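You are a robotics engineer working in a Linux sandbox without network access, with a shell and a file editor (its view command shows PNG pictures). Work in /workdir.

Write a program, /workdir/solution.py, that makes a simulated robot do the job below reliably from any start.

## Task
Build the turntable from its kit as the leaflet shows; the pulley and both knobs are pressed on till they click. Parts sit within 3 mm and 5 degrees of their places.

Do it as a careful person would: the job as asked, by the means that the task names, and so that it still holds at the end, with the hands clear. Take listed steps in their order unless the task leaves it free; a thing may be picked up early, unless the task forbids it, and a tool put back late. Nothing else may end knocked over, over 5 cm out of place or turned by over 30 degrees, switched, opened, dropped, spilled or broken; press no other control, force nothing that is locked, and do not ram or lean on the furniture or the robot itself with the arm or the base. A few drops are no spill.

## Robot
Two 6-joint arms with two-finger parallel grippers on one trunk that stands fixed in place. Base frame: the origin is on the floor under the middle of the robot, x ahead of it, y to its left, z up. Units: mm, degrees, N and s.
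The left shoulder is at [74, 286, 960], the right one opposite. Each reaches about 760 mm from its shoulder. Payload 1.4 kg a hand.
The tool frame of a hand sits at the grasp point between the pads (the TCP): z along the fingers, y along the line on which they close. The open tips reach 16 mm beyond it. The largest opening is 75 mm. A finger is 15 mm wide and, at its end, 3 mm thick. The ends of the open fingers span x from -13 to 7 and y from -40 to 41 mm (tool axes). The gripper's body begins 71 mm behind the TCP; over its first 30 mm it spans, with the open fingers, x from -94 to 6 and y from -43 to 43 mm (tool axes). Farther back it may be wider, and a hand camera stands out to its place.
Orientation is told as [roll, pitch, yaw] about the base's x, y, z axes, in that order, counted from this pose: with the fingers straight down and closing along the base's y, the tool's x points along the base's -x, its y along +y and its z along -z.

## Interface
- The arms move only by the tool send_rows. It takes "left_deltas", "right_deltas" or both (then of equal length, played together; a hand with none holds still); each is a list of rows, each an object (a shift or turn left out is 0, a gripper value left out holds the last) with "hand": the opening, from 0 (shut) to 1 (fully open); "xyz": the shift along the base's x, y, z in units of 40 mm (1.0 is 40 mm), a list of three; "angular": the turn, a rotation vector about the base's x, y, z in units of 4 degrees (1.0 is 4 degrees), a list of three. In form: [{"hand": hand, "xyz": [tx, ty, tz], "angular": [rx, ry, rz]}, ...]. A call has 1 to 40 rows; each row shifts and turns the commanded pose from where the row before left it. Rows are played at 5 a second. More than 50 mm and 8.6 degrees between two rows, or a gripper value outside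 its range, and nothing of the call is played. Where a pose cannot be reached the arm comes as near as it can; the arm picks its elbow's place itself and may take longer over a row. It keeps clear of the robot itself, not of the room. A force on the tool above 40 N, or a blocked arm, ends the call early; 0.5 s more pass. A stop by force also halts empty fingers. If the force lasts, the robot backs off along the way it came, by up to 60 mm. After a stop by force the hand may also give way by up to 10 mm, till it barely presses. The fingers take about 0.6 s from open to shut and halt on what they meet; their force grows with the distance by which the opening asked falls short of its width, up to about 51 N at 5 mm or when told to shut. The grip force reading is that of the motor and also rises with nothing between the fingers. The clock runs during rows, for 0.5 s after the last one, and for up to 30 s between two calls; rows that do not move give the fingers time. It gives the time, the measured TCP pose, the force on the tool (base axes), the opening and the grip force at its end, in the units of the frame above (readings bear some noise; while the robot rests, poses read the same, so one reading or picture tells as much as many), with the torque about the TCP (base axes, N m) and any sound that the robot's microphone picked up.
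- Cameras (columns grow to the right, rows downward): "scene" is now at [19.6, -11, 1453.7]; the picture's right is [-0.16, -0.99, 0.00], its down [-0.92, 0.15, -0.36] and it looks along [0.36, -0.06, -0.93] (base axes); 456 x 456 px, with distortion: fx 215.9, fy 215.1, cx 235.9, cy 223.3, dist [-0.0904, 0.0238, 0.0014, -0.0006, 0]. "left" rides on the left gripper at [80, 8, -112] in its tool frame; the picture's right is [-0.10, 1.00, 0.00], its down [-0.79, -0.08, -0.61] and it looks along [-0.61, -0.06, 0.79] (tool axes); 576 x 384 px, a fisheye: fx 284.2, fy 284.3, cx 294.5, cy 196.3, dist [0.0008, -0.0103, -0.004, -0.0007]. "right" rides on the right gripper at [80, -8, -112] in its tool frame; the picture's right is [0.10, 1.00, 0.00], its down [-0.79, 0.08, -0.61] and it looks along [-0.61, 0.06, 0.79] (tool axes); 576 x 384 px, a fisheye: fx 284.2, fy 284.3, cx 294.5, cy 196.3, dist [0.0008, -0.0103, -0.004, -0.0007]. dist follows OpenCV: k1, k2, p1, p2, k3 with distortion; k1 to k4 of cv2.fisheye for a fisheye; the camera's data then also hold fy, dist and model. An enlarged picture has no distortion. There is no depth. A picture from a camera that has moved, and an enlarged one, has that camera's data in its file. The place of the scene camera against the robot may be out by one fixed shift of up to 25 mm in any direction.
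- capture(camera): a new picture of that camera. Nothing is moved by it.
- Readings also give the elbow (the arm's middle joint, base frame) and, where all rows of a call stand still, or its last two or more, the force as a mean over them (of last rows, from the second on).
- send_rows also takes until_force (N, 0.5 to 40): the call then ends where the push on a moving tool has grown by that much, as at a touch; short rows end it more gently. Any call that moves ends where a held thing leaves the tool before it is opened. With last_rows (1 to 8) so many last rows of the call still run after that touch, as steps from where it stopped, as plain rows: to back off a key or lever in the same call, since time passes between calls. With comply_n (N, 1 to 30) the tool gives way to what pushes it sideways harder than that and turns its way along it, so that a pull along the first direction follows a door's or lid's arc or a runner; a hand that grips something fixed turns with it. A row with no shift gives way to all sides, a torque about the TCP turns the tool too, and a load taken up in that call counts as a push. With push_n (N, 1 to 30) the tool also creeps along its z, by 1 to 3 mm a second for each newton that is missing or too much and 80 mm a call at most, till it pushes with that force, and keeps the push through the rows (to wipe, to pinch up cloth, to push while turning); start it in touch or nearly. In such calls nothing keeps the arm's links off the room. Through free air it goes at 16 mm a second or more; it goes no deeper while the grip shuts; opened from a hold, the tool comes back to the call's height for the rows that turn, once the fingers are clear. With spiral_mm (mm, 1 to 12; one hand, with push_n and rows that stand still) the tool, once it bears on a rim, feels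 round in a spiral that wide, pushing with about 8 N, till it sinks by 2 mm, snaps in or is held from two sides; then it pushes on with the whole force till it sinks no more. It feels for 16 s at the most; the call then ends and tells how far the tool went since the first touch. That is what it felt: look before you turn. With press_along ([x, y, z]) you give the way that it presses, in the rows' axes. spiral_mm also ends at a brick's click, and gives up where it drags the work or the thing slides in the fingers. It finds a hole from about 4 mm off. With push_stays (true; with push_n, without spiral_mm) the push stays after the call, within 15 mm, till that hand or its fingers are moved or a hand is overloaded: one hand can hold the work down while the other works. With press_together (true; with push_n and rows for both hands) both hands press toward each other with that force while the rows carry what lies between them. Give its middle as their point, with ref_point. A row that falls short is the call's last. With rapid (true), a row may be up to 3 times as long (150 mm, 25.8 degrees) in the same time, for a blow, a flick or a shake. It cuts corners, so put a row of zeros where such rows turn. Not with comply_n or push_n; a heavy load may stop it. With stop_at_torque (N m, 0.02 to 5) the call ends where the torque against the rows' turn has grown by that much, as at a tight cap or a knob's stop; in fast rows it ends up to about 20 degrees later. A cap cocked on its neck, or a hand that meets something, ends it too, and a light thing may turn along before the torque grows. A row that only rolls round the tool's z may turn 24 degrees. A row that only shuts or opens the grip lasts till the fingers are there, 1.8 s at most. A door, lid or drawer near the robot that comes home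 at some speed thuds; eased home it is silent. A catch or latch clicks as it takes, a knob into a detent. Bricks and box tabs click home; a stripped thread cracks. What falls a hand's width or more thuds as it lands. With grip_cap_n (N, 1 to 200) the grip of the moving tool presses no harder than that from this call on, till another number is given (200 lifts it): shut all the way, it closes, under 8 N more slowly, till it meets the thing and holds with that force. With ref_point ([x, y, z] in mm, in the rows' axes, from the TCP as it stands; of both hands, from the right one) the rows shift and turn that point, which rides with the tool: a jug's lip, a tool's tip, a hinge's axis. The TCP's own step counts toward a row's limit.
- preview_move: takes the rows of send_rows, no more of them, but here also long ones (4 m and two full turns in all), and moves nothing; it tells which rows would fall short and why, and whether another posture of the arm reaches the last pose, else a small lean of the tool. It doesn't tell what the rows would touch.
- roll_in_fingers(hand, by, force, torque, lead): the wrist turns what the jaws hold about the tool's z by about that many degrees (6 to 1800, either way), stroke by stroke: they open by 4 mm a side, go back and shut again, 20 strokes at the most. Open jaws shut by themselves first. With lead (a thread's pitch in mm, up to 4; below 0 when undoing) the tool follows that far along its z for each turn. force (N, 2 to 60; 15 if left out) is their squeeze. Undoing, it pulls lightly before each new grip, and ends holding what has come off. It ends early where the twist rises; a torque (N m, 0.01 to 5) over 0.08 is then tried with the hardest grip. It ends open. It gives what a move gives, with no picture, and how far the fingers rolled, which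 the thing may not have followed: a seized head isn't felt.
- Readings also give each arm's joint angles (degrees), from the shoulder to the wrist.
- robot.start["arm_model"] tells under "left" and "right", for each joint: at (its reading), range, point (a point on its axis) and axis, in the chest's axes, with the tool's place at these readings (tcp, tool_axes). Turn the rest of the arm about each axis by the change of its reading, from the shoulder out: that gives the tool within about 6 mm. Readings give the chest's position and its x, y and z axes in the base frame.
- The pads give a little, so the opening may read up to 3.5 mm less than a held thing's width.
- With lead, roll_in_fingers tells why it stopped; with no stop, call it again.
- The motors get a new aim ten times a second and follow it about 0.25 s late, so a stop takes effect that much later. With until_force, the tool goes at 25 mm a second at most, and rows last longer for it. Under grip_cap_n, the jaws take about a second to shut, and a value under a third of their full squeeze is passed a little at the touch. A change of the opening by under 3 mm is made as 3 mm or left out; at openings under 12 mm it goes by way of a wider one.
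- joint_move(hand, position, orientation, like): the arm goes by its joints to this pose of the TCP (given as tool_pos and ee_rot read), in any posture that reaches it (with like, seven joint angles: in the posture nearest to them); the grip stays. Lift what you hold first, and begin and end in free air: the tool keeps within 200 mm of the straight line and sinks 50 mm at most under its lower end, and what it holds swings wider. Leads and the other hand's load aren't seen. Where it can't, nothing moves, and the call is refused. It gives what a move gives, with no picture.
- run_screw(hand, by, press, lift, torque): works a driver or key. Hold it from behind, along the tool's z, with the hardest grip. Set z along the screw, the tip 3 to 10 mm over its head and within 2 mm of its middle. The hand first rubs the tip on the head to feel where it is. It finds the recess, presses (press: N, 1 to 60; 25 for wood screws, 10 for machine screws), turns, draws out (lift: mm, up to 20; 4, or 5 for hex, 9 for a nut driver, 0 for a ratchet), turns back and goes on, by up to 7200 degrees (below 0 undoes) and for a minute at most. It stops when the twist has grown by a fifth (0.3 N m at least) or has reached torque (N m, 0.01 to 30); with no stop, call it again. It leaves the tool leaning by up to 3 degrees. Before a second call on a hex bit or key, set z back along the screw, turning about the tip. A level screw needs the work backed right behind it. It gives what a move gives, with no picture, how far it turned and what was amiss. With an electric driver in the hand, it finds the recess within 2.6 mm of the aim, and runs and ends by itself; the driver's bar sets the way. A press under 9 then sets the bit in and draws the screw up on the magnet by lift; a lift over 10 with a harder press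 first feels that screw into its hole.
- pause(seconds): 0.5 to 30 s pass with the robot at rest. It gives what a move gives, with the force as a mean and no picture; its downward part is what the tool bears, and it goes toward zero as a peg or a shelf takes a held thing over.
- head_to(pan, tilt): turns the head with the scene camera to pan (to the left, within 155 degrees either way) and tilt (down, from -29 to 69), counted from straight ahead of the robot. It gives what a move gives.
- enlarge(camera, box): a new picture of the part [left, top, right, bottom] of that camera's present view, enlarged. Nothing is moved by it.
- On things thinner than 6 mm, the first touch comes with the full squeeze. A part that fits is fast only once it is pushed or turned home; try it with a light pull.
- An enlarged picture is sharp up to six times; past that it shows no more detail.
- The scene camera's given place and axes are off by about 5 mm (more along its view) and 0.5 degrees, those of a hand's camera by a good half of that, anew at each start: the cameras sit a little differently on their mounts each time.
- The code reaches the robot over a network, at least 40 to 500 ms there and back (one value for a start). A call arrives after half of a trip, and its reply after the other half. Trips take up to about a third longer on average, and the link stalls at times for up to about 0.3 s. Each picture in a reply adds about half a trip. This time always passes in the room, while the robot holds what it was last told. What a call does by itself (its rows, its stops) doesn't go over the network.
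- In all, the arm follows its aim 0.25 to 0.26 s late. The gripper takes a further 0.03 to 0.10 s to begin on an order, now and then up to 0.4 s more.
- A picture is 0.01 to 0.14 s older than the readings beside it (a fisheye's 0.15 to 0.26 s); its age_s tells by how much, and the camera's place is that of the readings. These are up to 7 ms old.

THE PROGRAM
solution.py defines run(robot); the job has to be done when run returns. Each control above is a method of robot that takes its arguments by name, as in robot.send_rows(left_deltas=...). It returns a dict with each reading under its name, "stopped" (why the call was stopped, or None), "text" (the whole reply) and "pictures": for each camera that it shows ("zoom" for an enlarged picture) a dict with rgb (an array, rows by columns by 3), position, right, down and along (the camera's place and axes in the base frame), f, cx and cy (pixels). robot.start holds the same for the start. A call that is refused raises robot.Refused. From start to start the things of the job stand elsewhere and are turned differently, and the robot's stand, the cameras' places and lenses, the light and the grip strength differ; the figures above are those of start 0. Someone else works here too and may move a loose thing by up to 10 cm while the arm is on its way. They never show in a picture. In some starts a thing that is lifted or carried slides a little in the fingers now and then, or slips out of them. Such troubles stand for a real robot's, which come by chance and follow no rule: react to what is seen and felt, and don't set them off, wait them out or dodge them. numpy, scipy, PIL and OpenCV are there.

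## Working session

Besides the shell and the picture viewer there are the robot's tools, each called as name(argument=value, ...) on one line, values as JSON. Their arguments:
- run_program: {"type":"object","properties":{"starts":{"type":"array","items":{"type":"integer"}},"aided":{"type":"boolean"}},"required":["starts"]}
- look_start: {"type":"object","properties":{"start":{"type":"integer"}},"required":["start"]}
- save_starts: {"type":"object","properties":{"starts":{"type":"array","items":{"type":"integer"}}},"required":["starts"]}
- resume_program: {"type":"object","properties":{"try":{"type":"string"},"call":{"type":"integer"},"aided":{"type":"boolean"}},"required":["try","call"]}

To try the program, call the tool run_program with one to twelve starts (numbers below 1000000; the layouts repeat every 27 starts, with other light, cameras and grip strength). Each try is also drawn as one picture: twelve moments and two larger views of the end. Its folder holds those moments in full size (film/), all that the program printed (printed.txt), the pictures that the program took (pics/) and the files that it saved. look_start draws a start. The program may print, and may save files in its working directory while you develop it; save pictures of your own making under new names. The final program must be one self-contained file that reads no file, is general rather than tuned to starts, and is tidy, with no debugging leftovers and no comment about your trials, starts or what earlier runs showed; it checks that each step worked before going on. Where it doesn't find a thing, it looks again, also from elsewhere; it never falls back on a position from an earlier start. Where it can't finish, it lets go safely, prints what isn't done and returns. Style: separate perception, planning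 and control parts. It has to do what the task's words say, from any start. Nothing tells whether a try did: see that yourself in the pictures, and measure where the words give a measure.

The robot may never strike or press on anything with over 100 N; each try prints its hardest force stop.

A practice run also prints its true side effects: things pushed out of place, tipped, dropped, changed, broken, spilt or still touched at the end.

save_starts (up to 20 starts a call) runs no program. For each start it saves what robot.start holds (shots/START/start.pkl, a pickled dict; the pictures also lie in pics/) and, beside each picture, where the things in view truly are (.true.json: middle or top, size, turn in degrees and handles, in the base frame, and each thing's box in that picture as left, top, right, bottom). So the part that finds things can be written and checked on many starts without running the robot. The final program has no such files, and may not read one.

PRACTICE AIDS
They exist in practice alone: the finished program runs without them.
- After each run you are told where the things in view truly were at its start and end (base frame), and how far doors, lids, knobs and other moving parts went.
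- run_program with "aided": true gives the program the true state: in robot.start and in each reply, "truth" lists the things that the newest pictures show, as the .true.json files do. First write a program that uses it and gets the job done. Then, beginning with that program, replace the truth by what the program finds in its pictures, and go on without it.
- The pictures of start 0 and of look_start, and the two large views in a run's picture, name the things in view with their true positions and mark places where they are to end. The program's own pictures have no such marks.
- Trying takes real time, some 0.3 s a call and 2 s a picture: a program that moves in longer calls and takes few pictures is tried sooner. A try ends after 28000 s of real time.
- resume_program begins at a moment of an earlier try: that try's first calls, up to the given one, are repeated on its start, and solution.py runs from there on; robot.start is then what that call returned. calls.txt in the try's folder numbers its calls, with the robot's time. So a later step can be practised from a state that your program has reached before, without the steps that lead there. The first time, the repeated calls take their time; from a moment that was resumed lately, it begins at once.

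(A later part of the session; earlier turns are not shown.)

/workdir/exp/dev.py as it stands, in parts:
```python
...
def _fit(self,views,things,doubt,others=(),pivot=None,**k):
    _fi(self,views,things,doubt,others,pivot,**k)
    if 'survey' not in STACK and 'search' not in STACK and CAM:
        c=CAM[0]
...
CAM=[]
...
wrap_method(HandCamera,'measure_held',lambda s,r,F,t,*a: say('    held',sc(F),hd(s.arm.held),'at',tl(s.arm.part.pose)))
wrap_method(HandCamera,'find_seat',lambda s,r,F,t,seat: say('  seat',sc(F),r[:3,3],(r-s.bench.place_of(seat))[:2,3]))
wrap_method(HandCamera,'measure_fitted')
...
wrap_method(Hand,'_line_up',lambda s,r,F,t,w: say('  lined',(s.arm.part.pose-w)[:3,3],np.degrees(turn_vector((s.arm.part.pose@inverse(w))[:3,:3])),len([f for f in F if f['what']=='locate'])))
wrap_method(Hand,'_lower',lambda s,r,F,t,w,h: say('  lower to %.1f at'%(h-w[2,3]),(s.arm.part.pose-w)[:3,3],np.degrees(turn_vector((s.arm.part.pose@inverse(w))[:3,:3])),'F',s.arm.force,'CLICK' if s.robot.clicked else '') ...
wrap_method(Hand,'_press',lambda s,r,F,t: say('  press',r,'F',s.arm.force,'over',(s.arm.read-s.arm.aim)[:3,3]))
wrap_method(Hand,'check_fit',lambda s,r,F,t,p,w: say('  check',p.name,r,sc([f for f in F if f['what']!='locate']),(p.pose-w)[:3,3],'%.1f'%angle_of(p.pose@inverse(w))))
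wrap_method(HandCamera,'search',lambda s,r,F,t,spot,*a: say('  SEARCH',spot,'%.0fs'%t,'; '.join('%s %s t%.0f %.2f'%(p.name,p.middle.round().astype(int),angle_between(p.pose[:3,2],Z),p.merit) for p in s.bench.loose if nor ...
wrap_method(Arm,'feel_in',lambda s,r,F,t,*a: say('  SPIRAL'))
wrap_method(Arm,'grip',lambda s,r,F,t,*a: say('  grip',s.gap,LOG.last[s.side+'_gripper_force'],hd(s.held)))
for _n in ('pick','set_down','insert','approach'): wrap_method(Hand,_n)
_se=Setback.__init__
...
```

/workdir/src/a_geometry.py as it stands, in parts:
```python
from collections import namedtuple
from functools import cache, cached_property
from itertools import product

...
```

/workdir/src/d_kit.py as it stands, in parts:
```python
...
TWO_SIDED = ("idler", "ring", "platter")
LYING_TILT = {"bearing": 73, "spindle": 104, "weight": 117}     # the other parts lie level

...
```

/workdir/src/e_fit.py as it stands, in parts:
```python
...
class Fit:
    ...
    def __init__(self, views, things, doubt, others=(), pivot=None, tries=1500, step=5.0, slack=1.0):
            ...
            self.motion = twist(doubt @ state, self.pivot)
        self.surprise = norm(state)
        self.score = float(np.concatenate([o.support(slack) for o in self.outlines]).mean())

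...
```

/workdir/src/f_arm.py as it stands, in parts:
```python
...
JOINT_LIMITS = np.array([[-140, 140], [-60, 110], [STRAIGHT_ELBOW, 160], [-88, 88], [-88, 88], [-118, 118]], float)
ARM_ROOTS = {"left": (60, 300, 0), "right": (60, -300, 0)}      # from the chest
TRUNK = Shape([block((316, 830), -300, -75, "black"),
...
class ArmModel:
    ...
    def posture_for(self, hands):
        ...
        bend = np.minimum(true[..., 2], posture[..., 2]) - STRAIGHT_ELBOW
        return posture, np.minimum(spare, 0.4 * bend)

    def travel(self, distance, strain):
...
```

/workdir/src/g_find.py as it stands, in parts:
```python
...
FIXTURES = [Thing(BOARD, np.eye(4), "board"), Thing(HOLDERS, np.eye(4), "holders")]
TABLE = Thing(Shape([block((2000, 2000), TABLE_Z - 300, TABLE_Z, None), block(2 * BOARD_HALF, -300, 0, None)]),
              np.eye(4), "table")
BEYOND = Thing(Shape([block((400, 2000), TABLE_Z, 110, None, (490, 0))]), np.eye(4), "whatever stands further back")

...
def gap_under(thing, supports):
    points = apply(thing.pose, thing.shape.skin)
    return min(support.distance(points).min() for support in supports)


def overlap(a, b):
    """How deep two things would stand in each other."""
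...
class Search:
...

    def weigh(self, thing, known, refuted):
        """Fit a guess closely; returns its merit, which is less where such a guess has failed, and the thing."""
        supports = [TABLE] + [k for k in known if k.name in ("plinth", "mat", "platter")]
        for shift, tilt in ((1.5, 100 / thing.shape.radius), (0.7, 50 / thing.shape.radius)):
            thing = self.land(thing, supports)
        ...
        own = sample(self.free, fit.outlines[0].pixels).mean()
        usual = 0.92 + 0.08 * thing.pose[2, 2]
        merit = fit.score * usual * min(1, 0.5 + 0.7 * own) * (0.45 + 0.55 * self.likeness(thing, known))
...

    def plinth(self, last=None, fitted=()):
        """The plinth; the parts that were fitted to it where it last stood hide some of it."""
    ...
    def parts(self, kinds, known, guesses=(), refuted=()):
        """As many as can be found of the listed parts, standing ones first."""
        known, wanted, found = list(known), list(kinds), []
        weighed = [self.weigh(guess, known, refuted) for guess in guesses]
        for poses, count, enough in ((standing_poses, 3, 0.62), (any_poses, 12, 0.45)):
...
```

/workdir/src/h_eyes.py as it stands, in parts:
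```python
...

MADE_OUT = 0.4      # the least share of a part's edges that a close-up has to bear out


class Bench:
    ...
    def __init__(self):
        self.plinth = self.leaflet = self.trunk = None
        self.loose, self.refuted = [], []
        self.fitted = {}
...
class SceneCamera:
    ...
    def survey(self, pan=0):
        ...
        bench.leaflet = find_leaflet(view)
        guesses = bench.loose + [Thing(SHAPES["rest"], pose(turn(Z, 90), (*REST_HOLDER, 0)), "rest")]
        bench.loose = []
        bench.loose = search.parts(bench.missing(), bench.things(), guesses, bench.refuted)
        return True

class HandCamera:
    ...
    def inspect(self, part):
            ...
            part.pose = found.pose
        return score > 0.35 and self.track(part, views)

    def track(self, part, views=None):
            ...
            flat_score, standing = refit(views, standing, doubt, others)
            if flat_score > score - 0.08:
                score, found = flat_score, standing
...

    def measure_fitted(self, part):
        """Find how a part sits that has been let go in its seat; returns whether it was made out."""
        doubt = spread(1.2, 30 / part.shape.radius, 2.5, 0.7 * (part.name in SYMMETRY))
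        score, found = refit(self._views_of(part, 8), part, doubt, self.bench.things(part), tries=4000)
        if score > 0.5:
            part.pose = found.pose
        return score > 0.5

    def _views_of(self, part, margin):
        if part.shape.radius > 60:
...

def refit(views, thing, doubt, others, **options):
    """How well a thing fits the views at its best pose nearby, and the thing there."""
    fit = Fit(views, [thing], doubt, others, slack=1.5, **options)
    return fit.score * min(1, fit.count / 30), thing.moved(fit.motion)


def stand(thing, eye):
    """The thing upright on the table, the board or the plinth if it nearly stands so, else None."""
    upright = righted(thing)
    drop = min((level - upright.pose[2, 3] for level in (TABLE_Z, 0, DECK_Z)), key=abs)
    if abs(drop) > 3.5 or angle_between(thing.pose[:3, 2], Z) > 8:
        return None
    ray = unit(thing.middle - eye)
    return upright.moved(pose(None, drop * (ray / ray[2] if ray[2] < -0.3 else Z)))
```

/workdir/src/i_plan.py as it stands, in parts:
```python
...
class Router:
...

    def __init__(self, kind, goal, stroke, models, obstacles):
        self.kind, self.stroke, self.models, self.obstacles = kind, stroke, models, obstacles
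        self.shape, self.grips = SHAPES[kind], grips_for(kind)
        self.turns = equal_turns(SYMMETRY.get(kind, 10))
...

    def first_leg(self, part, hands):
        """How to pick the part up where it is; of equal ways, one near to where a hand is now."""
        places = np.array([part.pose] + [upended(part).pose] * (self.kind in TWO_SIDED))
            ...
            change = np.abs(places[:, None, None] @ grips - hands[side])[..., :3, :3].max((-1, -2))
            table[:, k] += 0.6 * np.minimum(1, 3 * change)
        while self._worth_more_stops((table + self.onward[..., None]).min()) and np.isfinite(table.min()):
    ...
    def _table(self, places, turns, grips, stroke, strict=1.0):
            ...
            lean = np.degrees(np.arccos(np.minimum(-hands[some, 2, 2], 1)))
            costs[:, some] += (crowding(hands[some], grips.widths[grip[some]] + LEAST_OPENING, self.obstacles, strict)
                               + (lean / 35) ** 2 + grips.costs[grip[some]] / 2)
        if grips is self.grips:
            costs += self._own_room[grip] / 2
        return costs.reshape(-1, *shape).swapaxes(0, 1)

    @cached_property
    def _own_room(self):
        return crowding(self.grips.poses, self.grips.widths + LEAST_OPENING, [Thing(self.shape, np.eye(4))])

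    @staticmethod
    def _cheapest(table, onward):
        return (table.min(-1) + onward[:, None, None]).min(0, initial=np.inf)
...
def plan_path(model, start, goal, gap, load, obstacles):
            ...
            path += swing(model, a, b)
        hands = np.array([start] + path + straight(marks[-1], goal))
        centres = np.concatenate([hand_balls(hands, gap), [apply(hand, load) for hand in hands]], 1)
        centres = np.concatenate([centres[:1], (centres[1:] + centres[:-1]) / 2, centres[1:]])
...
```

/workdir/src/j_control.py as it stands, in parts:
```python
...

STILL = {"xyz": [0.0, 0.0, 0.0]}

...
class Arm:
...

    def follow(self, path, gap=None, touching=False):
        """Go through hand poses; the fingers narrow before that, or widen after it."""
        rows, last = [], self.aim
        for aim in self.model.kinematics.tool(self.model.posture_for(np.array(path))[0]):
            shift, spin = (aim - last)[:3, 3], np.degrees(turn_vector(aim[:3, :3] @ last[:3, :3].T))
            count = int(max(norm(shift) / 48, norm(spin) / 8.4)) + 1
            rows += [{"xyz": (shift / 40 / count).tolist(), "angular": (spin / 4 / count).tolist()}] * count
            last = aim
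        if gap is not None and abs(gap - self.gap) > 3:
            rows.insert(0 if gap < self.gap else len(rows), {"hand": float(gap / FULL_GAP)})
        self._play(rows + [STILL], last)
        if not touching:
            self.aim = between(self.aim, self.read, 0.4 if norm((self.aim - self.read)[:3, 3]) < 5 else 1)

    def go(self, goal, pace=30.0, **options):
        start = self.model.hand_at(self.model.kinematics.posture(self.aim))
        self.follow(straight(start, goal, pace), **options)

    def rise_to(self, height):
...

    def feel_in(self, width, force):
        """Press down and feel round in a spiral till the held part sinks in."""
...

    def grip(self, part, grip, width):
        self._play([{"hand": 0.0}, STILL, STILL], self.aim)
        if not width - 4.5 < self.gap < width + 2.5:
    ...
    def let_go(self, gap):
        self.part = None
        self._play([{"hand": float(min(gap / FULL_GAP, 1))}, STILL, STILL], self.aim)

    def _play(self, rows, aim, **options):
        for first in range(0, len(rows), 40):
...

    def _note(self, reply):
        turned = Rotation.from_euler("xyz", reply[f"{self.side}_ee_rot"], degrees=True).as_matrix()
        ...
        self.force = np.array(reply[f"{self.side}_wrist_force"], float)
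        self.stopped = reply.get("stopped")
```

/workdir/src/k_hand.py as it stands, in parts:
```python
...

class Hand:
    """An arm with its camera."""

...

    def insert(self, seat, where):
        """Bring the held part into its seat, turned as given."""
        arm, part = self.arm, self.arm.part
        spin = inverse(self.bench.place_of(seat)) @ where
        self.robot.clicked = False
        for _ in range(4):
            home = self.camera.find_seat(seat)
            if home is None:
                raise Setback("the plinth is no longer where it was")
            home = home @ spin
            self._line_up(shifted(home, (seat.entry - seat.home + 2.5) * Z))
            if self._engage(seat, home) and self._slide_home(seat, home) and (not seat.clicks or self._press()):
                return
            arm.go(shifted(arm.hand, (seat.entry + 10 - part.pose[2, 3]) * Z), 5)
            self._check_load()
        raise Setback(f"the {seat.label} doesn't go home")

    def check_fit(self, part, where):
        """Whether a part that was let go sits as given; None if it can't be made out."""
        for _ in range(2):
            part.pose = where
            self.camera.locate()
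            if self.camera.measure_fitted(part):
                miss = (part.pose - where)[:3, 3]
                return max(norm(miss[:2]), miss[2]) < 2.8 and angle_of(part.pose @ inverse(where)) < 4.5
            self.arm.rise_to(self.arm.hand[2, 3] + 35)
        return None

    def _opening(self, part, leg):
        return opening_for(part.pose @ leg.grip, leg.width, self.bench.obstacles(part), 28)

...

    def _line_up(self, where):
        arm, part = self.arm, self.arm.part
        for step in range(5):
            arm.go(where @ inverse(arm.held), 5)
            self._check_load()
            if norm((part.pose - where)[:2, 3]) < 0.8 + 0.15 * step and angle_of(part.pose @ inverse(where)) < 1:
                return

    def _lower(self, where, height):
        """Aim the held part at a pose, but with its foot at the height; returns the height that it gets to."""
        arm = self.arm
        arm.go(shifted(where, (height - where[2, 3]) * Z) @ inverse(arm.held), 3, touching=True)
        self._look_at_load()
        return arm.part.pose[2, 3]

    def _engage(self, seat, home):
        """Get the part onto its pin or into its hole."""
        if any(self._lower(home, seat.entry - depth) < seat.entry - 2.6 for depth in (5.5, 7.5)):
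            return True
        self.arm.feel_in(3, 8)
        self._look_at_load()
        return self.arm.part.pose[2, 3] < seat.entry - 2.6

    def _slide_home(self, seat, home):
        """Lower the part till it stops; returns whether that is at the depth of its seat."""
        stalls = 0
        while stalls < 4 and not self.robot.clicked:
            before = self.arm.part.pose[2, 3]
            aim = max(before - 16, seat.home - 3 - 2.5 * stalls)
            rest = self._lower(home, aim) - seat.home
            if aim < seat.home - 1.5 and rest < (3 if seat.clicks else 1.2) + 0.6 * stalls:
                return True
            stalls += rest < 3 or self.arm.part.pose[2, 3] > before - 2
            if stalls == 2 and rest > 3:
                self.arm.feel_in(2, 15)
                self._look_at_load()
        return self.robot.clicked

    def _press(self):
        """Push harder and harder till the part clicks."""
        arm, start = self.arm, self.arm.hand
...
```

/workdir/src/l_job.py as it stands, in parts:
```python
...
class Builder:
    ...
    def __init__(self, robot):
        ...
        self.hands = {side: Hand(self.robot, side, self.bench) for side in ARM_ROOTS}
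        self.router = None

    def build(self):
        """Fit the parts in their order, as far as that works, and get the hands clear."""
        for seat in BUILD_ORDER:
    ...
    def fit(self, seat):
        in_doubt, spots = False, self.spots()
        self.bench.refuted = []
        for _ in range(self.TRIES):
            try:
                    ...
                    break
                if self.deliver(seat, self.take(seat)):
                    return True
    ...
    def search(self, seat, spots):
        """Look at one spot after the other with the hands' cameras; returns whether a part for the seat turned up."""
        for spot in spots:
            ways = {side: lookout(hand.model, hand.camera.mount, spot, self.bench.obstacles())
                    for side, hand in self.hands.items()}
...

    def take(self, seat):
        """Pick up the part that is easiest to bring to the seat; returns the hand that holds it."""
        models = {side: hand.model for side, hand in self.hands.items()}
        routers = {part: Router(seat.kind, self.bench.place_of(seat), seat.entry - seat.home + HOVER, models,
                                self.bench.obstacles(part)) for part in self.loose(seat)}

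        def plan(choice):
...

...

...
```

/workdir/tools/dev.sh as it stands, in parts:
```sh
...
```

```bash
cd /workdir && cat > /tmp/e.py <<'E'
exec(open('tools/ed.py').read())
sub('a','from collections import namedtuple','import re\nfrom collections import namedtuple')
sub('a','from itertools import product','from itertools import chain, product')
# fit
sub('e','''        self.surprise = norm(state)
        self.score = float(np.concatenate([o.support(slack) for o in self.outlines]).mean())''','''        self.support = np.concatenate([o.support(slack) for o in self.outlines])
        self.score = float(self.support.mean())''')
cut('h','def refit(',None,'''def refit(views, thing, doubt, others, **options):
    """How well a thing fits the views at its best pose nearby, and the thing there.

    Edges that would run through pitch-black parts of a picture count less against it.
    """
    fit = Fit(views, [thing], doubt, others, slack=1.5, **options)
    if not fit.score:
        return 0.0, thing
    lit = np.concatenate([sample(o.view.tone, o.pixels).max(1) > PITCH_BLACK for o in fit.outlines if len(o.pixels)])
    return fit.support.sum() / max(np.maximum(fit.support, 0.35 + 0.65 * lit).sum(), 30), thing.moved(fit.motion)


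def stand(thing, eye):
    """The thing upright on the table, the board or the plinth if it nearly stands so, else None."""
    upright = righted(thing)
    levels = (0, DECK_Z) if (np.abs(thing.middle[:2]) < BOARD_HALF).all() else (TABLE_Z, DECK_Z)
    drop = min((level - upright.pose[2, 3] for level in levels), key=abs)
    if not -6 < drop < 12 or angle_between(thing.pose[:3, 2], Z) > 8:
        return None
    ray = unit(thing.middle - eye)
    return upright.moved(pose(None, drop * (ray / ray[2] if ray[2] < -0.3 else Z)))
''')
sub('h','''close-up has to bear out
''','''close-up has to bear out
PITCH_BLACK = 3.4   # a tone
''')
sub('h','if flat_score > score - 0.08:','if flat_score > score - 0.08 - 0.03 * max(0, (standing.pose - found.pose)[2, 3] - 2):')
sub('h','self.loose, self.refuted = [], []','self.loose, self.refuted, self.lost = [], [], []')
sub('h','''        guesses = bench.loose + [Thing(SHAPES["rest"], pose(turn(Z, 90), (*REST_HOLDER, 0)), "rest")]
        bench.loose = []
        bench.loose = search.parts(bench.missing(), bench.things(), guesses, bench.refuted)
''','''        before, bench.loose = bench.loose, []
        in_holder = Thing(SHAPES["rest"], pose(turn(Z, 90), (*REST_HOLDER, 0)), "rest")
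        bench.loose = search.parts(bench.missing(), bench.things(), before + [in_holder], bench.refuted)
        bench.lost = [part for part in before if all(norm(part.middle - found.middle) > 15 for found in bench.loose)]
''')
sub('h','''        return score > 0.35 and self.track(part, views)
''','''        return score > 0.35 and self.track(part, views) and not Search(views[-1]).mistaken(part, others)
''')
# find
sub('g','''TABLE = Thing(Shape([block((2000, 2000), TABLE_Z - 300, TABLE_Z, None), block(2 * BOARD_HALF, -300, 0, None)]),
              np.eye(4), "table")
''','''BARE_TABLE = Thing(Shape([block((2000, 2000), TABLE_Z - 300, TABLE_Z, None)]), np.eye(4), "table")
TABLE = Thing(Shape([*BARE_TABLE.shape.solids, block(2 * BOARD_HALF, -300, 0, None)]), np.eye(4), "table and board")
''')
cut('g','    def weigh(self','        for shift, tilt in ((1.5','''    def mistaken(self, part, known):
        """Whether a part of another kind and of like size suits the picture better."""
        merits = {}
        for kind in LOOK_ALIKE if part.name in LOOK_ALIKE else ():
            guesses = [Thing(SHAPES[kind], shifted(way.pose, part.middle - apply(way.pose, SHAPES[kind].middle)), kind)
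                       for way in (part, righted(part) if part.pose[2, 2] > 0.5 else upended(part))]
            merits[kind] = max(self.weigh(guess, known, ())[0] for guess in guesses[:1 + (part.pose[2, 2] < 0.999)])
        self.merits = merits  # DEV
        return any(merit > max(merits[part.name] + 0.08, 0.4) for merit in merits.values())

    def weigh(self, thing, known, refuted):
        """Fit a guess closely; returns its merit, which is less where such a guess has failed, and the thing."""
        ways = [self._settle(thing, known, [TABLE] + [k for k in known if k.name in ("plinth", "mat", "platter")])]
        if at_board_edge(ways[0][1]):
            beside = self._settle(thing, known, [BARE_TABLE])
            ways += [beside] * (gap_under(beside[1], [TABLE]) > -2.5)
        merit, thing = max(ways, key=lambda way: way[0])
        failures = [norm(wrong.middle - thing.middle) < 15 for wrong in refuted if wrong.name == thing.name]
        return merit - 0.03 * len(failures) - 0.1 * sum(failures), thing

    def _settle(self, thing, known, supports):
''')
cut('g','        usual = 0.92 + 0.08','    def plinth(self','''        leans_on_nothing = 0.5 < abs(thing.pose[2, 2]) < 0.97 and not at_board_edge(thing)
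        usual = 0.92 + 0.08 * thing.pose[2, 2] - 0.1 * leans_on_nothing
        return fit.score * usual * min(1, 0.5 + 0.7 * own) * (0.45 + 0.55 * self.likeness(thing, known)), thing

''')
sub('g','''def overlap(a, b):''','''def at_board_edge(thing):
    return abs((np.abs(thing.middle[:2]) - BOARD_HALF).max()) < min(thing.shape.radius, 30) + 6


def overlap(a, b):''')
sub('g','''    return min(support.distance(points).min() for support in supports)''','''    return float(min(support.distance(points).min() for support in supports))''')
sub('g','''        """As many as can be found of the listed parts, standing ones first."""''','''        """As many as can be found of the listed parts, standing ones first; the guesses get some credit."""''')
sub('g','weighed = [self.weigh(guess, known, refuted) for guess in guesses]','weighed = [(merit + 0.05, thing) for merit, thing in (self.weigh(guess, known, refuted) for guess in guesses)]')
sub('d','''LYING_TILT =''','''LOOK_ALIKE = ("bearing", "motor", "pulley", "knob", "idler", "weight", "ring")
LYING_TILT =''')
# arm model
sub('f','''ARM_ROOTS =''','''JOINT_STIFFNESS = np.array([400.0, 400, 400, 20, 20, 20])      # N m for each radian
ARM_ROOTS =''')
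sub('f','''        return posture, np.minimum(spare, 0.4 * bend)
''','''        within = np.clip(posture, JOINT_LIMITS[:, 0] + (1, 1, -10, 1, 1, 1), JOINT_LIMITS[:, 1] - 1)
        return within, np.minimum(spare, 0.4 * bend)

    def pushing(self, hand, point, force):
        """The pose to aim at so that a hand that is held at its pose pushes straight down on a point."""
        posture = self.posture_for(hand)[0]
        shifts, axes = np.split(self._slopes(posture)[:, 6:12].T, 2, 1)
        levers = (np.degrees(shifts) + np.cross(axes, point - hand[:3, 3]))[:, 2] / 1000
        return self.hand_at(posture - np.degrees(force * levers / JOINT_STIFFNESS))
''')
# planning
sub('i','''    def __init__(self, kind, goal, stroke, models, obstacles):
        self.kind, self.stroke, self.models, self.obstacles = kind, stroke, models, obstacles
''','''    def __init__(self, kind, goal, stroke, models, obstacles, failed=()):
        self.kind, self.stroke, self.models, self.obstacles, self.failed = kind, stroke, models, obstacles, failed
''')
sub('i','''    def first_leg(self, part, hands):
        """How to pick the part up where it is; of equal ways, one near to where a hand is now."""''','''    def first_leg(self, part, hands, inertia):
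        """How to pick the part up where it is; the inertia is the cost of turning a hand from how it is now."""''')
sub('i','table[:, k] += 0.6 * np.minimum(1, 3 * change)','table[:, k] += inertia * np.minimum(1, 3 * change) ** 2')
sub('i','''            costs[:, some] += (crowding(hands[some], grips.widths[grip[some]] + LEAST_OPENING, self.obstacles, strict)
                               + (lean / 35) ** 2 + grips.costs[grip[some]] / 2)
        if grips is self.grips:
            costs += self._own_room[grip] / 2
''','''            widths = grips.widths[grip[some]]
            room = np.maximum(crowding(hands[some], widths + LEAST_OPENING, self.obstacles, strict),
                              crowding(hands[some], widths, [t for t in self.obstacles if t is not TABLE], strict))
            costs[:, some] += room + (lean / 35) ** 2 + grips.costs[grip[some]] / 2
        if grips is self.grips:
            costs += self._grip_costs[:, grip] / 2
''')
cut('i','    def _own_room(self):','    @staticmethod\n    def _cheapest','''    def _grip_costs(self):
        """For each hand, the cost of coming near the part itself, and of gripping it in a way that has failed."""
        room = crowding(self.grips.poses, self.grips.widths + LEAST_OPENING, [Thing(self.shape, np.eye(4))])
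        costs = np.array([room] * len(self.models))
        for leg in self.failed:
            unlike = np.linalg.norm(self.grips.poses[:, 2, :3] - leg.grip[2, :3], axis=1)
            costs[list(self.models).index(leg.side)] += 1 + 3 * np.exp(-(unlike / 0.3) ** 2)
        return costs

''')
sub('i','''        hands = np.array([start] + path + straight(marks[-1], goal))
''','''        hands = model.hand_at(model.posture_for(np.array([start] + path + straight(marks[-1], goal)))[0])
''')
# control
cut('j','    def follow(self','    def go(self','''    def follow(self, path, gap=None, touching=False):
        """Go through hand poses; the fingers narrow before that, or widen after it."""
        rows, last = [], self.aim
        for aim in self.model.kinematics.tool(self.model.posture_for(np.array(path))[0]):
            shift, spin = (aim - last)[:3, 3], np.degrees(turn_vector(aim[:3, :3] @ last[:3, :3].T))
            count = int(max(norm(shift) / 48, norm(spin) / 8.4)) + 1
            rows += [{"xyz": (shift / ROW_SHIFT / count).tolist(), "angular": (spin / ROW_TURN / count).tolist()}] * count
            last = aim
        if gap is not None and abs(gap - self.gap) > 3:
            rows.insert(0 if gap < self.gap else len(rows), {**STILL, "hand": float(gap / FULL_GAP)})
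        self._play(rows + [STILL])
        if not touching:
            self.aim = between(self.aim, self.read, 0.4)

''')
sub('j','''    def go(self, goal, pace=30.0, **options):
        start = self.model.hand_at(self.model.kinematics.posture(self.aim))
        self.follow(straight(start, goal, pace), **options)
''','''    def go(self, goal, pace=30.0, stir=0.0, **options):
        """Go straight to a pose, and there once round a level circle with the radius of the stir."""
        start = self.model.hand_at(self.model.kinematics.posture(self.aim))
        circle = [shifted(goal, stir * turn(Z, angle)[:, 0]) for angle in range(0, 361, 45) if stir]
        self.follow(straight(start, goal, pace)[:-1] + circle + [goal], **options)
''')
cut('j','    def feel_in(self','    def grip(self','')
sub('j','self._play([{"hand": 0.0}, STILL, STILL], self.aim)','self._play([{**STILL, "hand": 0.0}, STILL, STILL])')
sub('j','self._play([{"hand": float(min(gap / FULL_GAP, 1))}, STILL, STILL], self.aim)','self._play([{**STILL, "hand": float(min(gap / FULL_GAP, 1))}, STILL, STILL])')
cut('j','    def _play(self','    def _note(self','''    def _play(self, rows):
        for first in range(0, len(rows), 40):
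            some, force = rows[first:first + 40], self.force
            reply = self.robot.send_rows(**{f"{self.side}_deltas": some})
            self._note(reply)
            short = re.search(r"out of reach.*?row (\\d+)", reply["text"])
            for row in some[:int(short[1])] if short else some:
                motion = np.concatenate([ROW_SHIFT * np.array(row["xyz"]), ROW_TURN * np.array(row["angular"])])
                self.aim = twist(motion, self.aim[:3, 3]) @ self.aim
            self.model.travel(sum(40 * norm(row["xyz"]) + 12 * norm(row["angular"]) for row in some), norm(self.force - force))
            if self.stopped:
                self._note({**self.robot.pause(seconds=1), "stopped": self.stopped})
                self.aim = self.read
            if self.part and self.gap < 2.5:
                name, self.part = self.part.name, None
                raise Slip(f"the {name} slipped out of the fingers")
            if self.stopped or short:
                return

''')
sub('j','STILL = {"xyz": [0.0, 0.0, 0.0]}','ROW_SHIFT, ROW_TURN = 40.0, 4.0\nSTILL = {"xyz": [0.0] * 3, "angular": [0.0] * 3}')
sub('j','''        self.stopped = reply.get("stopped")''','''        self.stopped = reply.get("stopped")
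        if self.part:
            self.part.pose = self.hand @ self.held''')
# hand
cut('k','    def insert(self','    def _opening(self','''    def insert(self, seat, where):
        """Try to bring the held part into its seat, turned as given; where that fails, it is lifted off again."""
        arm, part = self.arm, self.arm.part
        home = self.camera.find_seat(seat)
        if home is None:
            raise Setback("the plinth is no longer where it was")
        home = home @ inverse(self.bench.place_of(seat)) @ where
        self._line_up(shifted(home, (seat.entry - seat.home + 2.5) * Z))
        self.robot.clicked = False
        if self._engage(seat, home) and self._slide_home(seat, home):
            return True
        arm.ease_off()
        arm.go(shifted(arm.hand, (seat.entry + 8 - part.pose[2, 3]) * Z), 5, touching=True)
        return False

    def check_fit(self, part, where):
        """Whether a part that was let go sits as given; None if that can't be told."""
        scores = []
        for _ in range(2):
            part.pose = where
            self.camera.locate()
            score, found = self.camera.measure_fitted(part)
            if score > 0.5:
                part.pose, miss = found.pose, (found.pose - where)[:3, 3]
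                return max(norm(miss[:2]), miss[2]) < 2.8 and angle_of(part.pose @ inverse(where)) < 4.5
            scores.append(score)
            self.arm.rise_to(self.arm.hand[2, 3] + 35)
        return None if max(scores) > 0.25 else False

''')
cut('k','    def _line_up(self',None,'''    def _line_up(self, where):
        arm, part = self.arm, self.arm.part
        for step in range(4):
            arm.go(where @ inverse(arm.held), 5)
            self._check_load()
            if norm(self._miss(where)) < 0.8 + 0.2 * step and angle_of(part.pose @ inverse(where)) < 1:
                return

    def _miss(self, where):
        return (self.arm.part.pose - where)[:3, 3] * (1, 1, 0)

    def _lower(self, where, height, stir=0.0, look=True):
        """Aim the held part at a pose, but with its foot at the height; returns the height that it gets to."""
        arm = self.arm
        arm.go(shifted(where, (height - where[2, 3]) * Z) @ inverse(arm.held), 3, stir, touching=True)
        if look:
            self._look_at_load()
        return arm.part.pose[2, 3]

    def _engage(self, seat, home):
        """Get the part onto its pin or into its hole. Where it meets the rim, it is slid along that."""
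        arm, offset = self.arm, np.zeros(3)
        host_is_firm = seat.host != "tone arm"
        for stir in (0, 0, 0, 1.5, 2, 2.5) if host_is_firm else (0, 0):
            held, aim = arm.held, min(arm.part.pose[2, 3], seat.entry) - 5.5
            height = self._lower(shifted(home, offset), aim, stir)
            if height < seat.entry - (4 if height < aim + 3.2 else 6):
                return norm(self._miss(home)) < OFF_AXIS
            if norm(self._miss(home)) > 6 or norm((arm.held - held)[:3, 3]) > 2:
                break
            offset -= host_is_firm * self._miss(home)
        return False

    def _slide_home(self, seat, home):
        """Lower the part till it stops, and press it on from there; returns whether it is home."""
        arm, part = self.arm, self.arm.part
        heights = np.linspace(part.pose[2, 3], seat.home - 4.5, int((part.pose[2, 3] - seat.home) / 9) + 3)
        for aim in heights[1:]:
            if self._lower(home, aim, look=False) > aim + 4 or self.robot.clicked:
                break
        for force in (6, 9, 12, 15, None):
            self._look_at_load()
            rest = part.pose[2, 3] - seat.home
            if self.robot.clicked or norm(self._miss(home)) > OFF_AXIS:
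                break
            if rest < (5 if seat.clicks else 0.6 + 0.1 * (force or 20)):
                return not seat.clicks or self._click(home)
            if force:
                self._press(shifted(home, max(rest - 8, 0) * Z), force, 1.5)
        return self.robot.clicked

    def _press(self, where, force, stir=0.0):
        self.arm.go(self.model.pushing(where @ inverse(self.arm.held), where[:3, 3], force), 5, stir, touching=True)

    def _click(self, home):
        """Press harder and harder till the part clicks."""
        for force in range(6, 40, 4):
            if self.robot.clicked or self.arm.stopped or self.arm.force[2] > 34:
                break
            self._press(home, force)
        return self.robot.clicked
''')
sub('k','''class Hand:
''','''OFF_AXIS = 3.0      # a part that is seen this far off the axis of its seat isn't on it


class Hand:
''')
cut('h','    def measure_fitted(self','    def _views_of','''    def measure_fitted(self, part):
        """How well a part that has been let go in its seat is made out, and the part as it is seen."""
        doubt = spread(1.2, 30 / part.shape.radius, 2.5, 0.7 * (part.name in SYMMETRY))
        return refit(self._views_of(part, 8), part, doubt, self.bench.things(part), tries=4000)

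''')
# job
sub('l','''        self.router = None

''','''        self.router = None
        self.failed = []        # the legs that didn't work for the part in hand

''')
sub('l','''        self.bench.refuted = []
        for _ in range(self.TRIES):''','''        self.bench.refuted, self.failed = [], []
        for _ in range(self.TRIES):''')
sub('l','if self.deliver(seat, self.take(seat)):','if self.deliver(seat, *self.take(seat)):')
sub('l','''        for spot in spots:
            ways''','''        for spot in chain([part.middle * (1, 1, 0) for part in self.bench.lost if part.name == seat.kind], spots):
            ways''')
cut('l','    def take(self',None,'''    def take(self, seat):
        """Pick up the part that is easiest to bring to the seat; returns the hand that holds it, and its leg."""
        models = {side: hand.model for side, hand in self.hands.items()}
        routers = {part: Router(seat.kind, self.bench.place_of(seat), seat.entry - seat.home + HOVER, models,
                                self.bench.obstacles(part), self.failed) for part in self.loose(seat)}

        def plan(choice, inertia):
            return routers[choice].first_leg(choice, {side: each.arm.hand for side, each in self.hands.items()}, inertia)

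        part, leg = min(((choice, plan(choice, 0.6)) for choice in routers), key=lambda way: way[1].cost)
        self.router = routers[part]
        for inertia in (1.5, 5, 15):
            hand, part.pose = self.use(leg.side), leg.part
            if not hand.approach(part, leg):
                self.bench.refute(part)
                raise Setback(f"the {part.name} isn't where it was seen")
            leg = plan(part, inertia)
            if hand.arm.side == leg.side and angle_of(leg.part @ leg.grip @ inverse(hand.arm.hand)) < 25:
                break
        hand, part.pose = self.use(leg.side), leg.part
        try:
            hand.pick(part, leg)
        except Setback:
            self.failed.append(leg)
            raise
        return hand, leg

    def deliver(self, seat, hand, leg):
        """Take the held part to its seat or to a stop on the way; returns whether it is fitted."""
        arm, part = hand.arm, hand.arm.part
        for _ in range(6):
            held = arm.held
            where, at_seat = self.router.next_place(arm.side, held, arm.width)
            where = hand.taken_from if where is None else where
            hand.carry(shifted(where, (HOVER + at_seat * (seat.entry - seat.home)) * Z))
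            if norm((arm.held - held)[:3, 3]) > 2 or angle_of(arm.held @ inverse(held)) > 3:
                continue
            if not at_seat:
                if not hand.set_down(where):
                    raise Setback(f"the {part.name} isn't where it was set down")
                return False
            try:
                if hand.insert(seat, where):
                    return self.accept(seat, hand, part, where)
            except Slip as slip:
                print(f"{seat.label}: {slip}")
                return self.accept(seat, hand, part, where)
        self.failed.append(leg)
        raise Setback(f"the {seat.label} doesn't go home")

    def accept(self, seat, hand, part, where):
        """Let go of a part at its seat and look at it; returns whether it is fitted."""
        brought_home = hand.arm.part is part
        hand.release(part)
        sits = hand.check_fit(part, where)
        if not (self.robot.clicked if seat.clicks else brought_home if sits is None else sits):
            print(f"{seat.label}: doesn't sit right")
            return False
        part.pose = where
        self.bench.loose.remove(part)
        self.bench.fitted[seat.label] = part
        return True
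''')
sub('l','''            return routers[choice].first_leg(choice, {side: each.arm.hand for side, each in self.hands.items()}, inertia)

        part, leg = min(((choice, plan(choice, 0.6)) for choice in routers), key=lambda way: way[1].cost)
''','''            hands = {side: each.arm.hand for side, each in self.hands.items()}
            ways = [(choice, routers[choice].first_leg(choice, hands, inertia)) for choice in choices]
            choice, way = min(ways, key=lambda entry: entry[1].cost)
            if np.isinf(way.cost):
                self.bench.refute(choice)
                raise Setback(f"the {choice.name} can't be gripped where it seems to be")
            choice.pose = way.part
            return choice, way

        part, leg = plan(routers, 0.6)
''')
sub('l','def plan(choice, inertia):','def plan(choices, inertia):')
sub('l','leg = plan(part, inertia)','leg = plan([part], inertia)[1]')
sub('l','hand, part.pose = self.use(leg.side), leg.part','hand = self.use(leg.side)',2)
# dev
D='exp/dev.py'
cut(D,"wrap_method(Arm,'feel_in'","wrap_method(Arm,'grip'","wrap_method(Search,'mistaken',lambda s,r,F,t,p,*a: s.merits and say('  kinds','MISTAKEN' if r else '',p.name,'%.2f'%s.merits[p.name],'%s %.2f'%max([i for i in s.merits.items() if i[0]!=p.name],key=lambda i:i[1])))\nwrap_method(Hand,'insert',lambda s,r,F,t,seat,w: r or say('  RETRY',seat.label))\n")
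sub(D,"lambda s,r,F,t,w,h: say('  lower to","lambda s,r,F,t,w,h,*a: say('  lower to")
sub(D,"lambda s,r,F,t: say('  press',r,'F',s.arm.force,'over',(s.arm.read-s.arm.aim)[:3,3]))","lambda s,r,F,t,w,f,*a: say('  press',f,'F',s.arm.force,'over',(s.arm.read-s.arm.aim)[:3,3],'at',(s.arm.part.pose-w)[:3,3],'CLICK' if s.robot.clicked else ''))")
sub(D,"'search' not in STACK and CAM","'search' not in STACK and 'mistaken' not in STACK and CAM")
sub(D,"('pick','set_down','insert','approach')","('pick','set_down','approach')")
sub(D,"say('  seat',sc(F),r[:3,3],(r-s.bench.place_of(seat))[:2,3])","r is not None and say('  seat',sc(F),r[:3,3],(r-s.bench.place_of(seat))[:2,3])")
sub('tools/ev.sh','SPIRAL|','RETRY|MISTAKEN|')
E
python3 /tmp/e.py && sh tools/dev.sh; cat tools/plans.py tools/det.py tools/detall.sh
```

```text
import sys; sys.path.insert(0,'/workdir/tools')
from lib import *
def sim(s,only=None):
    L,B=pickle.load(open(f'/workdir/layouts/{s}.pkl','rb')); b=Bench()
    b.plinth=Thing(PLINTH,L[0][1],'plinth'); b.leaflet=Thing(LEAFLET,L[-1][1],'leaflet'); b.trunk=Thing(TRUNK,pose(None,(0,0,960)-B),'trunk')
    b.loose=[Thing(SHAPES[n],p,n) for n,p in L[1:-1]]; eye=np.array([20,0,1450])-B
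    b.loose=[stand(t,eye) or t for t in b.loose]
    M={h:ArmModel(np.add((0,0,960),r)) for h,r in ARM_ROOTS.items()}
    for m in M.values(): m.base=pose(None,-B)
    H={h:m.hand_at(Hand.PARKED*(np.sign(m.root[1]+B[1]),1,1,1,1,np.sign(m.root[1]+B[1]))) for h,m in M.items()}; out=[]; t0=time.time()
    for seat in BUILD_ORDER:
        P=[p for p in b.loose if p.name==seat.kind]; o=seat.label.replace(' ','')[:6]+':'
        if P and (not only or seat.label in only):
            p=P[0]
            for k in range(5):
                R=Router(seat.kind,b.place_of(seat),seat.entry-seat.home+12,M,b.obstacles(p)); leg=R.first_leg(p,H)
                if np.isinf(leg.cost): o+='FAIL'; break
                p.pose=leg.part; LH=leg.part@leg.grip; held=inverse(leg.grip); w,seated=R.next_place(leg.side,held,leg.width); g=w@inverse(held)
                plan_path(M[leg.side],shifted(LH,LIFT*Z),shifted(g,(seat.entry-seat.home+12 if seated else 12)*Z),leg.width,apply(held,p.shape.hull),b.obstacles(p))
                o+=('%.0f='%leg.cost if k==0 else '')+'%s%.0f>%.0f'%(leg.side[0].upper(),angle_between(LH[:3,2],-Z),angle_between(g[:3,2],-Z))+('LACK%.0f'%plan_path.lack if plan_path.lack>1 else '')
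                if only and plan_path.lack>1:
                    tk,ri,c,a,wn,hs=plan_path.info; print(tk,ri,hs[0,:3,3],hs[-1,:3,3],c[24])
                    for ob in b.obstacles(p):
                        l=wn-ob.distance(c); k=l.argmax()
                        if l[k]>1: print(ob.name,k,len(HAND_BALLS),c[k],a[k],l[k])
                if seated: break
                t=angle_between(w[:3,2],Z); o+='(t%.0f)'%t if t>1 else ','; p.pose=w
                if 1<t<45: p.pose=pose(None,p.middle*(1,1,0))
            out.append(o)
        if P: b.loose.remove(P[0])
        b.fitted[seat.label]=Thing(SHAPES[seat.kind],b.place_of(seat),seat.kind)
    print(s,'%.0fs'%(time.time()-t0),' '.join(out),flush=True)
if __name__=='__main__': sim(int(sys.argv[1]),sys.argv[2:])
import sys; sys.path.insert(0,'/workdir/tools')
from lib import *
def detect(d,quiet=False):
    s=int(d.split('start')[1]); t0=time.time()
    w=loadview(sorted(glob.glob(f'/workdir/runs/{d}/pics/*scene.png'))[FIRST]); sb=find_board(w)
    v=mosaic(d); v.pose=w.pose
    for k in range(4):
        f=locate_camera([v],FIXTURES,spread(4,0.5,10),np.zeros(3),step=10,tries=6000)
        if f.score>0.55: break
    f=locate_camera([v],FIXTURES,spread(2,0.3),np.zeros(3),step=6)
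    S=Search(v); pl=S.plinth(); lf=find_leaflet(v); t1=time.time()
    F=S.parts(list(SHAPES)+['knob'],FIXTURES+[lf,pl],[Thing(SHAPES['rest'],pose(turn(Z,90),(*REST_HOLDER,0)),'rest')]); t2=time.time()
    B=np.array([t for t in truth(s) if 'board' in t['name']][0]['centre'],float); B[2]=759
    print(d,'board %.2f %.2f'%(sb,f.score),(v.told@inverse(v.pose))[:3,3].round()-B,'t %.0f %.0f'%(t1-t0,t2-t1),end=' ')
    out=[]
    for t in truth(s):
        n=short(t['name'])
        if n not in SHAPES: continue
        c=np.array(t['centre'])-B; m=[x for x in F if x.name==n]; x=min(m,key=lambda x:norm(x.middle-c)) if m else None
        allc=[np.array(u['centre'])-B for u in truth(s) if short(u['name'])==n]
        wrong=max([a for a,y in S.weighed if y.name==n and min(norm(y.middle-k) for k in allc)>15]+[0])
        if x is None: out.append(f'{n} MISSING(%.2f)'%max([a for a,y in S.weighed if y.name==n and norm(y.middle-c)<15]+[0])); continue
        tl=angle_between(x.pose[:3,2],Z)
        if x.merit-wrong<0.15 or x.merit<0.58 or norm(x.middle-c)>3.5 or abs(tl-t['tilt'])>8: out.append(f"{n} {x.merit:.2f}/{wrong:.2f}"+(f" d={norm(x.middle-c):.0f}" if norm(x.middle-c)>2 else '')+(f" t={tl:.0f}/{t['tilt']:.0f}" if t['tilt']>3 or tl>3 else ''))
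    print('   ',', '.join(out))
    return v,pl,F+[lf],B
FIRST=-1
if __name__=='__main__':
    for d in sys.argv[1:]:
        v,pl,F,B=detect(d); save('det'+d.split('start')[1],draw(v,[pl]+F,FIXTURES))
        pickle.dump(([(t.name,t.pose) for t in [pl]+F],B),open('/workdir/layouts/%d.pkl'%(int(d.split('start')[1])%27),'wb'))
export OMP_NUM_THREADS=1 OPENBLAS_NUM_THREADS=1
cd /workdir; ls runs | grep -E "${1:-^(006|010)_}" | xargs -P2 -n1 sh -c 'python3 tools/det.py $0 2>&1 | tr "\n" " " | tr -s " "; echo'
```

```bash
cd /workdir && cat > /tmp/e.py <<'E'
exec(open('tools/ed.py').read())
sub('k','''        self.robot.clicked = False
        if self._engage''','''        if self._engage''')
sub('k','''        home = self.camera.find_seat(seat)
''','''        self.robot.clicked = False
        home = self.camera.find_seat(seat)
''')
sub('j','''        self._play(rows + [STILL])
        if not touching:
            self.aim = between(self.aim, self.read, 0.4)
''','''        if self._play(rows + [STILL]) and not touching:
            self.aim = between(self.aim, self.read, 0.4 if norm((self.aim - self.read)[:3, 3]) < 8 else 0.9)
''')
sub('j','''    def _play(self, rows):
''','''    def _play(self, rows):
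        """Send rows and keep track of the aim; returns whether all of them were played."""
''')
sub('j','''            if self.stopped or short:
                return

''','''            if self.stopped or short:
                return False
        return True

''')
sub('tools/plans.py','R.first_leg(p,H)','R.first_leg(p,H,0.6)')
sub('tools/det.py',"[FIRST])","[1 if d[:3]>'010' else -1])")
E
python3 /tmp/e.py; cat > tools/kinds.py <<'E'
import sys; sys.path.insert(0,'/workdir/tools')
from lib import *
for d in sys.argv[1:]:
    r=Run(d); out=[]; t0=time.time()
    for f,g in zip(r.fits,r.fits[1:]):
        if f['stack'][-2:]==['inspect','track'] and g['stack'][-2:]!=['inspect','track'] and f['things'][0][0] in LOOK_ALIKE:
            f,V,T,O=r.fit(f['n']); p=T[0].moved(f['motion']); S=Search(V[-1]); m=S.mistaken(p,O)
            k,b=max([i for i in S.merits.items() if i[0]!=p.name],key=lambda i:i[1])
            out.append('%s%s %d/%s %d'%('#%d!! '%f['n'] if m else '',p.name[:4],100*S.merits[p.name],k[:2],100*b))
    print(d,'%.1fs'%((time.time()-t0)/len(out)),', '.join(out))
E
export OMP_NUM_THREADS=1; python3 tools/kinds.py 012_start5 012_start10 & python3 tools/kinds.py 012_start12 012_start13; wait; sh tools/detall.sh "^(006|010|012_start5|011_start23)" | cut -d' ' -f1,12- | cut -c1-200
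```

```text
012_start12 1.6s bear 77/mo 17, moto 31/be 34, pull 68/kn 11, knob 68/pu 39, knob 76/ri 30, idle 75/be 15, idle 32/kn 21, idle 77/ri 15, idle 0/be 0, idle 61/ri 15, weig 65/ri 32, ring 79/kn 25, ring 72/kn 35, ring 76/kn 32
012_start13 1.6s bear 73/pu 15
012_start5 2.1s bear 85/mo 13, moto 30/be 17, pull 71/kn 6, pull 73/kn 15, pull 83/kn 22, pull 78/be 7, pull 74/kn 14, pull 80/kn 22, pull 73/kn 14, pull 77/kn 7, pull 76/kn 10, pull 72/kn 13, pull 77/kn 19
012_start10 0.9s bear 90/we 11, moto 7/kn 19, moto 6/kn 18, moto 48/ri 18, moto 47/ri 23, moto 48/ri 22, pull 78/kn 15, pull 43/mo 16, pull 49/kn 7, #410!! knob 31/ri 67, knob 68/ri 36, knob 58/ri 24, idle 71/ri 15
 t 4 17 spindle 0.66/0.54 
 t 6 27 pulley 0.63/0.31 t=9/0, knob 0.67/0.61 
 t 6 26 spindle 0.52/0.66 t=105/104 
 t 6 29 ring 0.65/0.57 
 t 3 21 spindle 0.67/0.65, pulley 0.58/0.44 t=86/88, knob 0.86/0.45 d=2 t=21/31 
 t 5 22 ring 0.63/0.56 t=89/90 
 t 4 53 spindle 0.54/0.46 t=101/104 
 5 21 spindle 0.67/0.67 d=4, knob 0.60/0.48 
 6 14 spindle 0.77/0.54 d=13, knob 0.82/0.47 d=286 
 t 5 22 knob 0.48/0.47 t=85/86 
 t 5 25 spindle 0.73/0.43 d=12, pillar 0.54/0.55 
 t 6 36 motor 0.53/0.31, pillar 0.56/0.44, ring 0.57/0.59 d=5 t=30/0, knob 0.65/0.58 
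 6 28 motor 0.54/0.31, pulley 0.64/0.36 t=10/0 
 5 19 knob 0.78/0.79, knob 0.73/0.79 
 t 5 19 spindle 0.62/0.51 d=3, ring 0.65/0.53 d=2, pulley 0.70/0.30 t=10/0 
 5 26 ring 0.70/0.55 t=5/0, knob 0.55/0.58 t=84/86 
 4 18 pillar 0.54/0.41, ring 0.56/0.52 t=179/0 
 t 5 25 pillar 0.54/0.47, knob 0.56/0.47, knob 0.53/0.47 
 t 5 42 motor 0.56/0.32, pillar 0.54/0.51, ring 0.69/0.57 t=32/32 
 4 27 pillar 0.61/0.54, knob 0.75/0.75, knob 0.76/0.75 
 t 5 25 pillar 0.58/0.57, knob 0.74/0.61, knob 0.72/0.61 
 6 24 spindle 0.71/0.70 d=12, pulley 0.59/0.33 d=4 t=41/0 
```

```bash
cd /workdir && cat > /tmp/v.py <<'E'
import sys; sys.path.insert(0,'/workdir/tools')
from lib import *
ims=[]
for d in ['012_start5','012_start10','012_start12']:
    r=Run(d)
    for f,g in zip(r.fits,r.fits[1:]):
        if f['stack'][-2:]==['inspect','track'] and g['stack'][-2:]!=['inspect','track'] and f['things'][0][0] in ('motor','idler'):
            f,V,T,O=r.fit(f['n']); p=T[0].moved(f['motion']); S=Search(V[-1]); m,t=S.weigh(p,O,())
            if m<0.4:
                print(d,f['n'],p.name,'%.2f %.2f like %.2f'%(f['score'],m,S.likeness(p,O)),p.pose[:3,3],t.pose[:3,3],angle_between(p.pose[:3,2],Z)); ims.append(draw(V[-1],[t],O,step=6))
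save('a',mont([cv2.resize(i,(340,340)) for i in ims],6))
E
python3 /tmp/v.py
```

```text
012_start5 41 motor 0.75 0.30 like 0.00 [ 156.36 -158.15    0.  ] [ 155.57 -158.54    0.2 ] 0.0
012_start10 44 motor 0.54 0.07 like 1.00 [148.76   4.3    0.  ] [86.86 31.65 41.19] 0.0
012_start10 54 motor 0.55 0.07 like 1.00 [148.56   4.3    0.  ] [87.74 23.97 42.07] 0.0
012_start12 53 motor 0.76 0.32 like 0.12 [-177.87 -201.98    0.  ] [-178.16 -202.1     0.12] 0.0
012_start12 392 idler 0.77 0.32 like 0.00 [-165.54 -414.8     0.  ] [-165.13 -414.57    0.93] 0.0
012_start12 485 idler 0.81 0.00 like 0.91 [116.83 -11.27  60.3 ] [ 254.04 -113.52   -7.84] 1.0631974471240317
```

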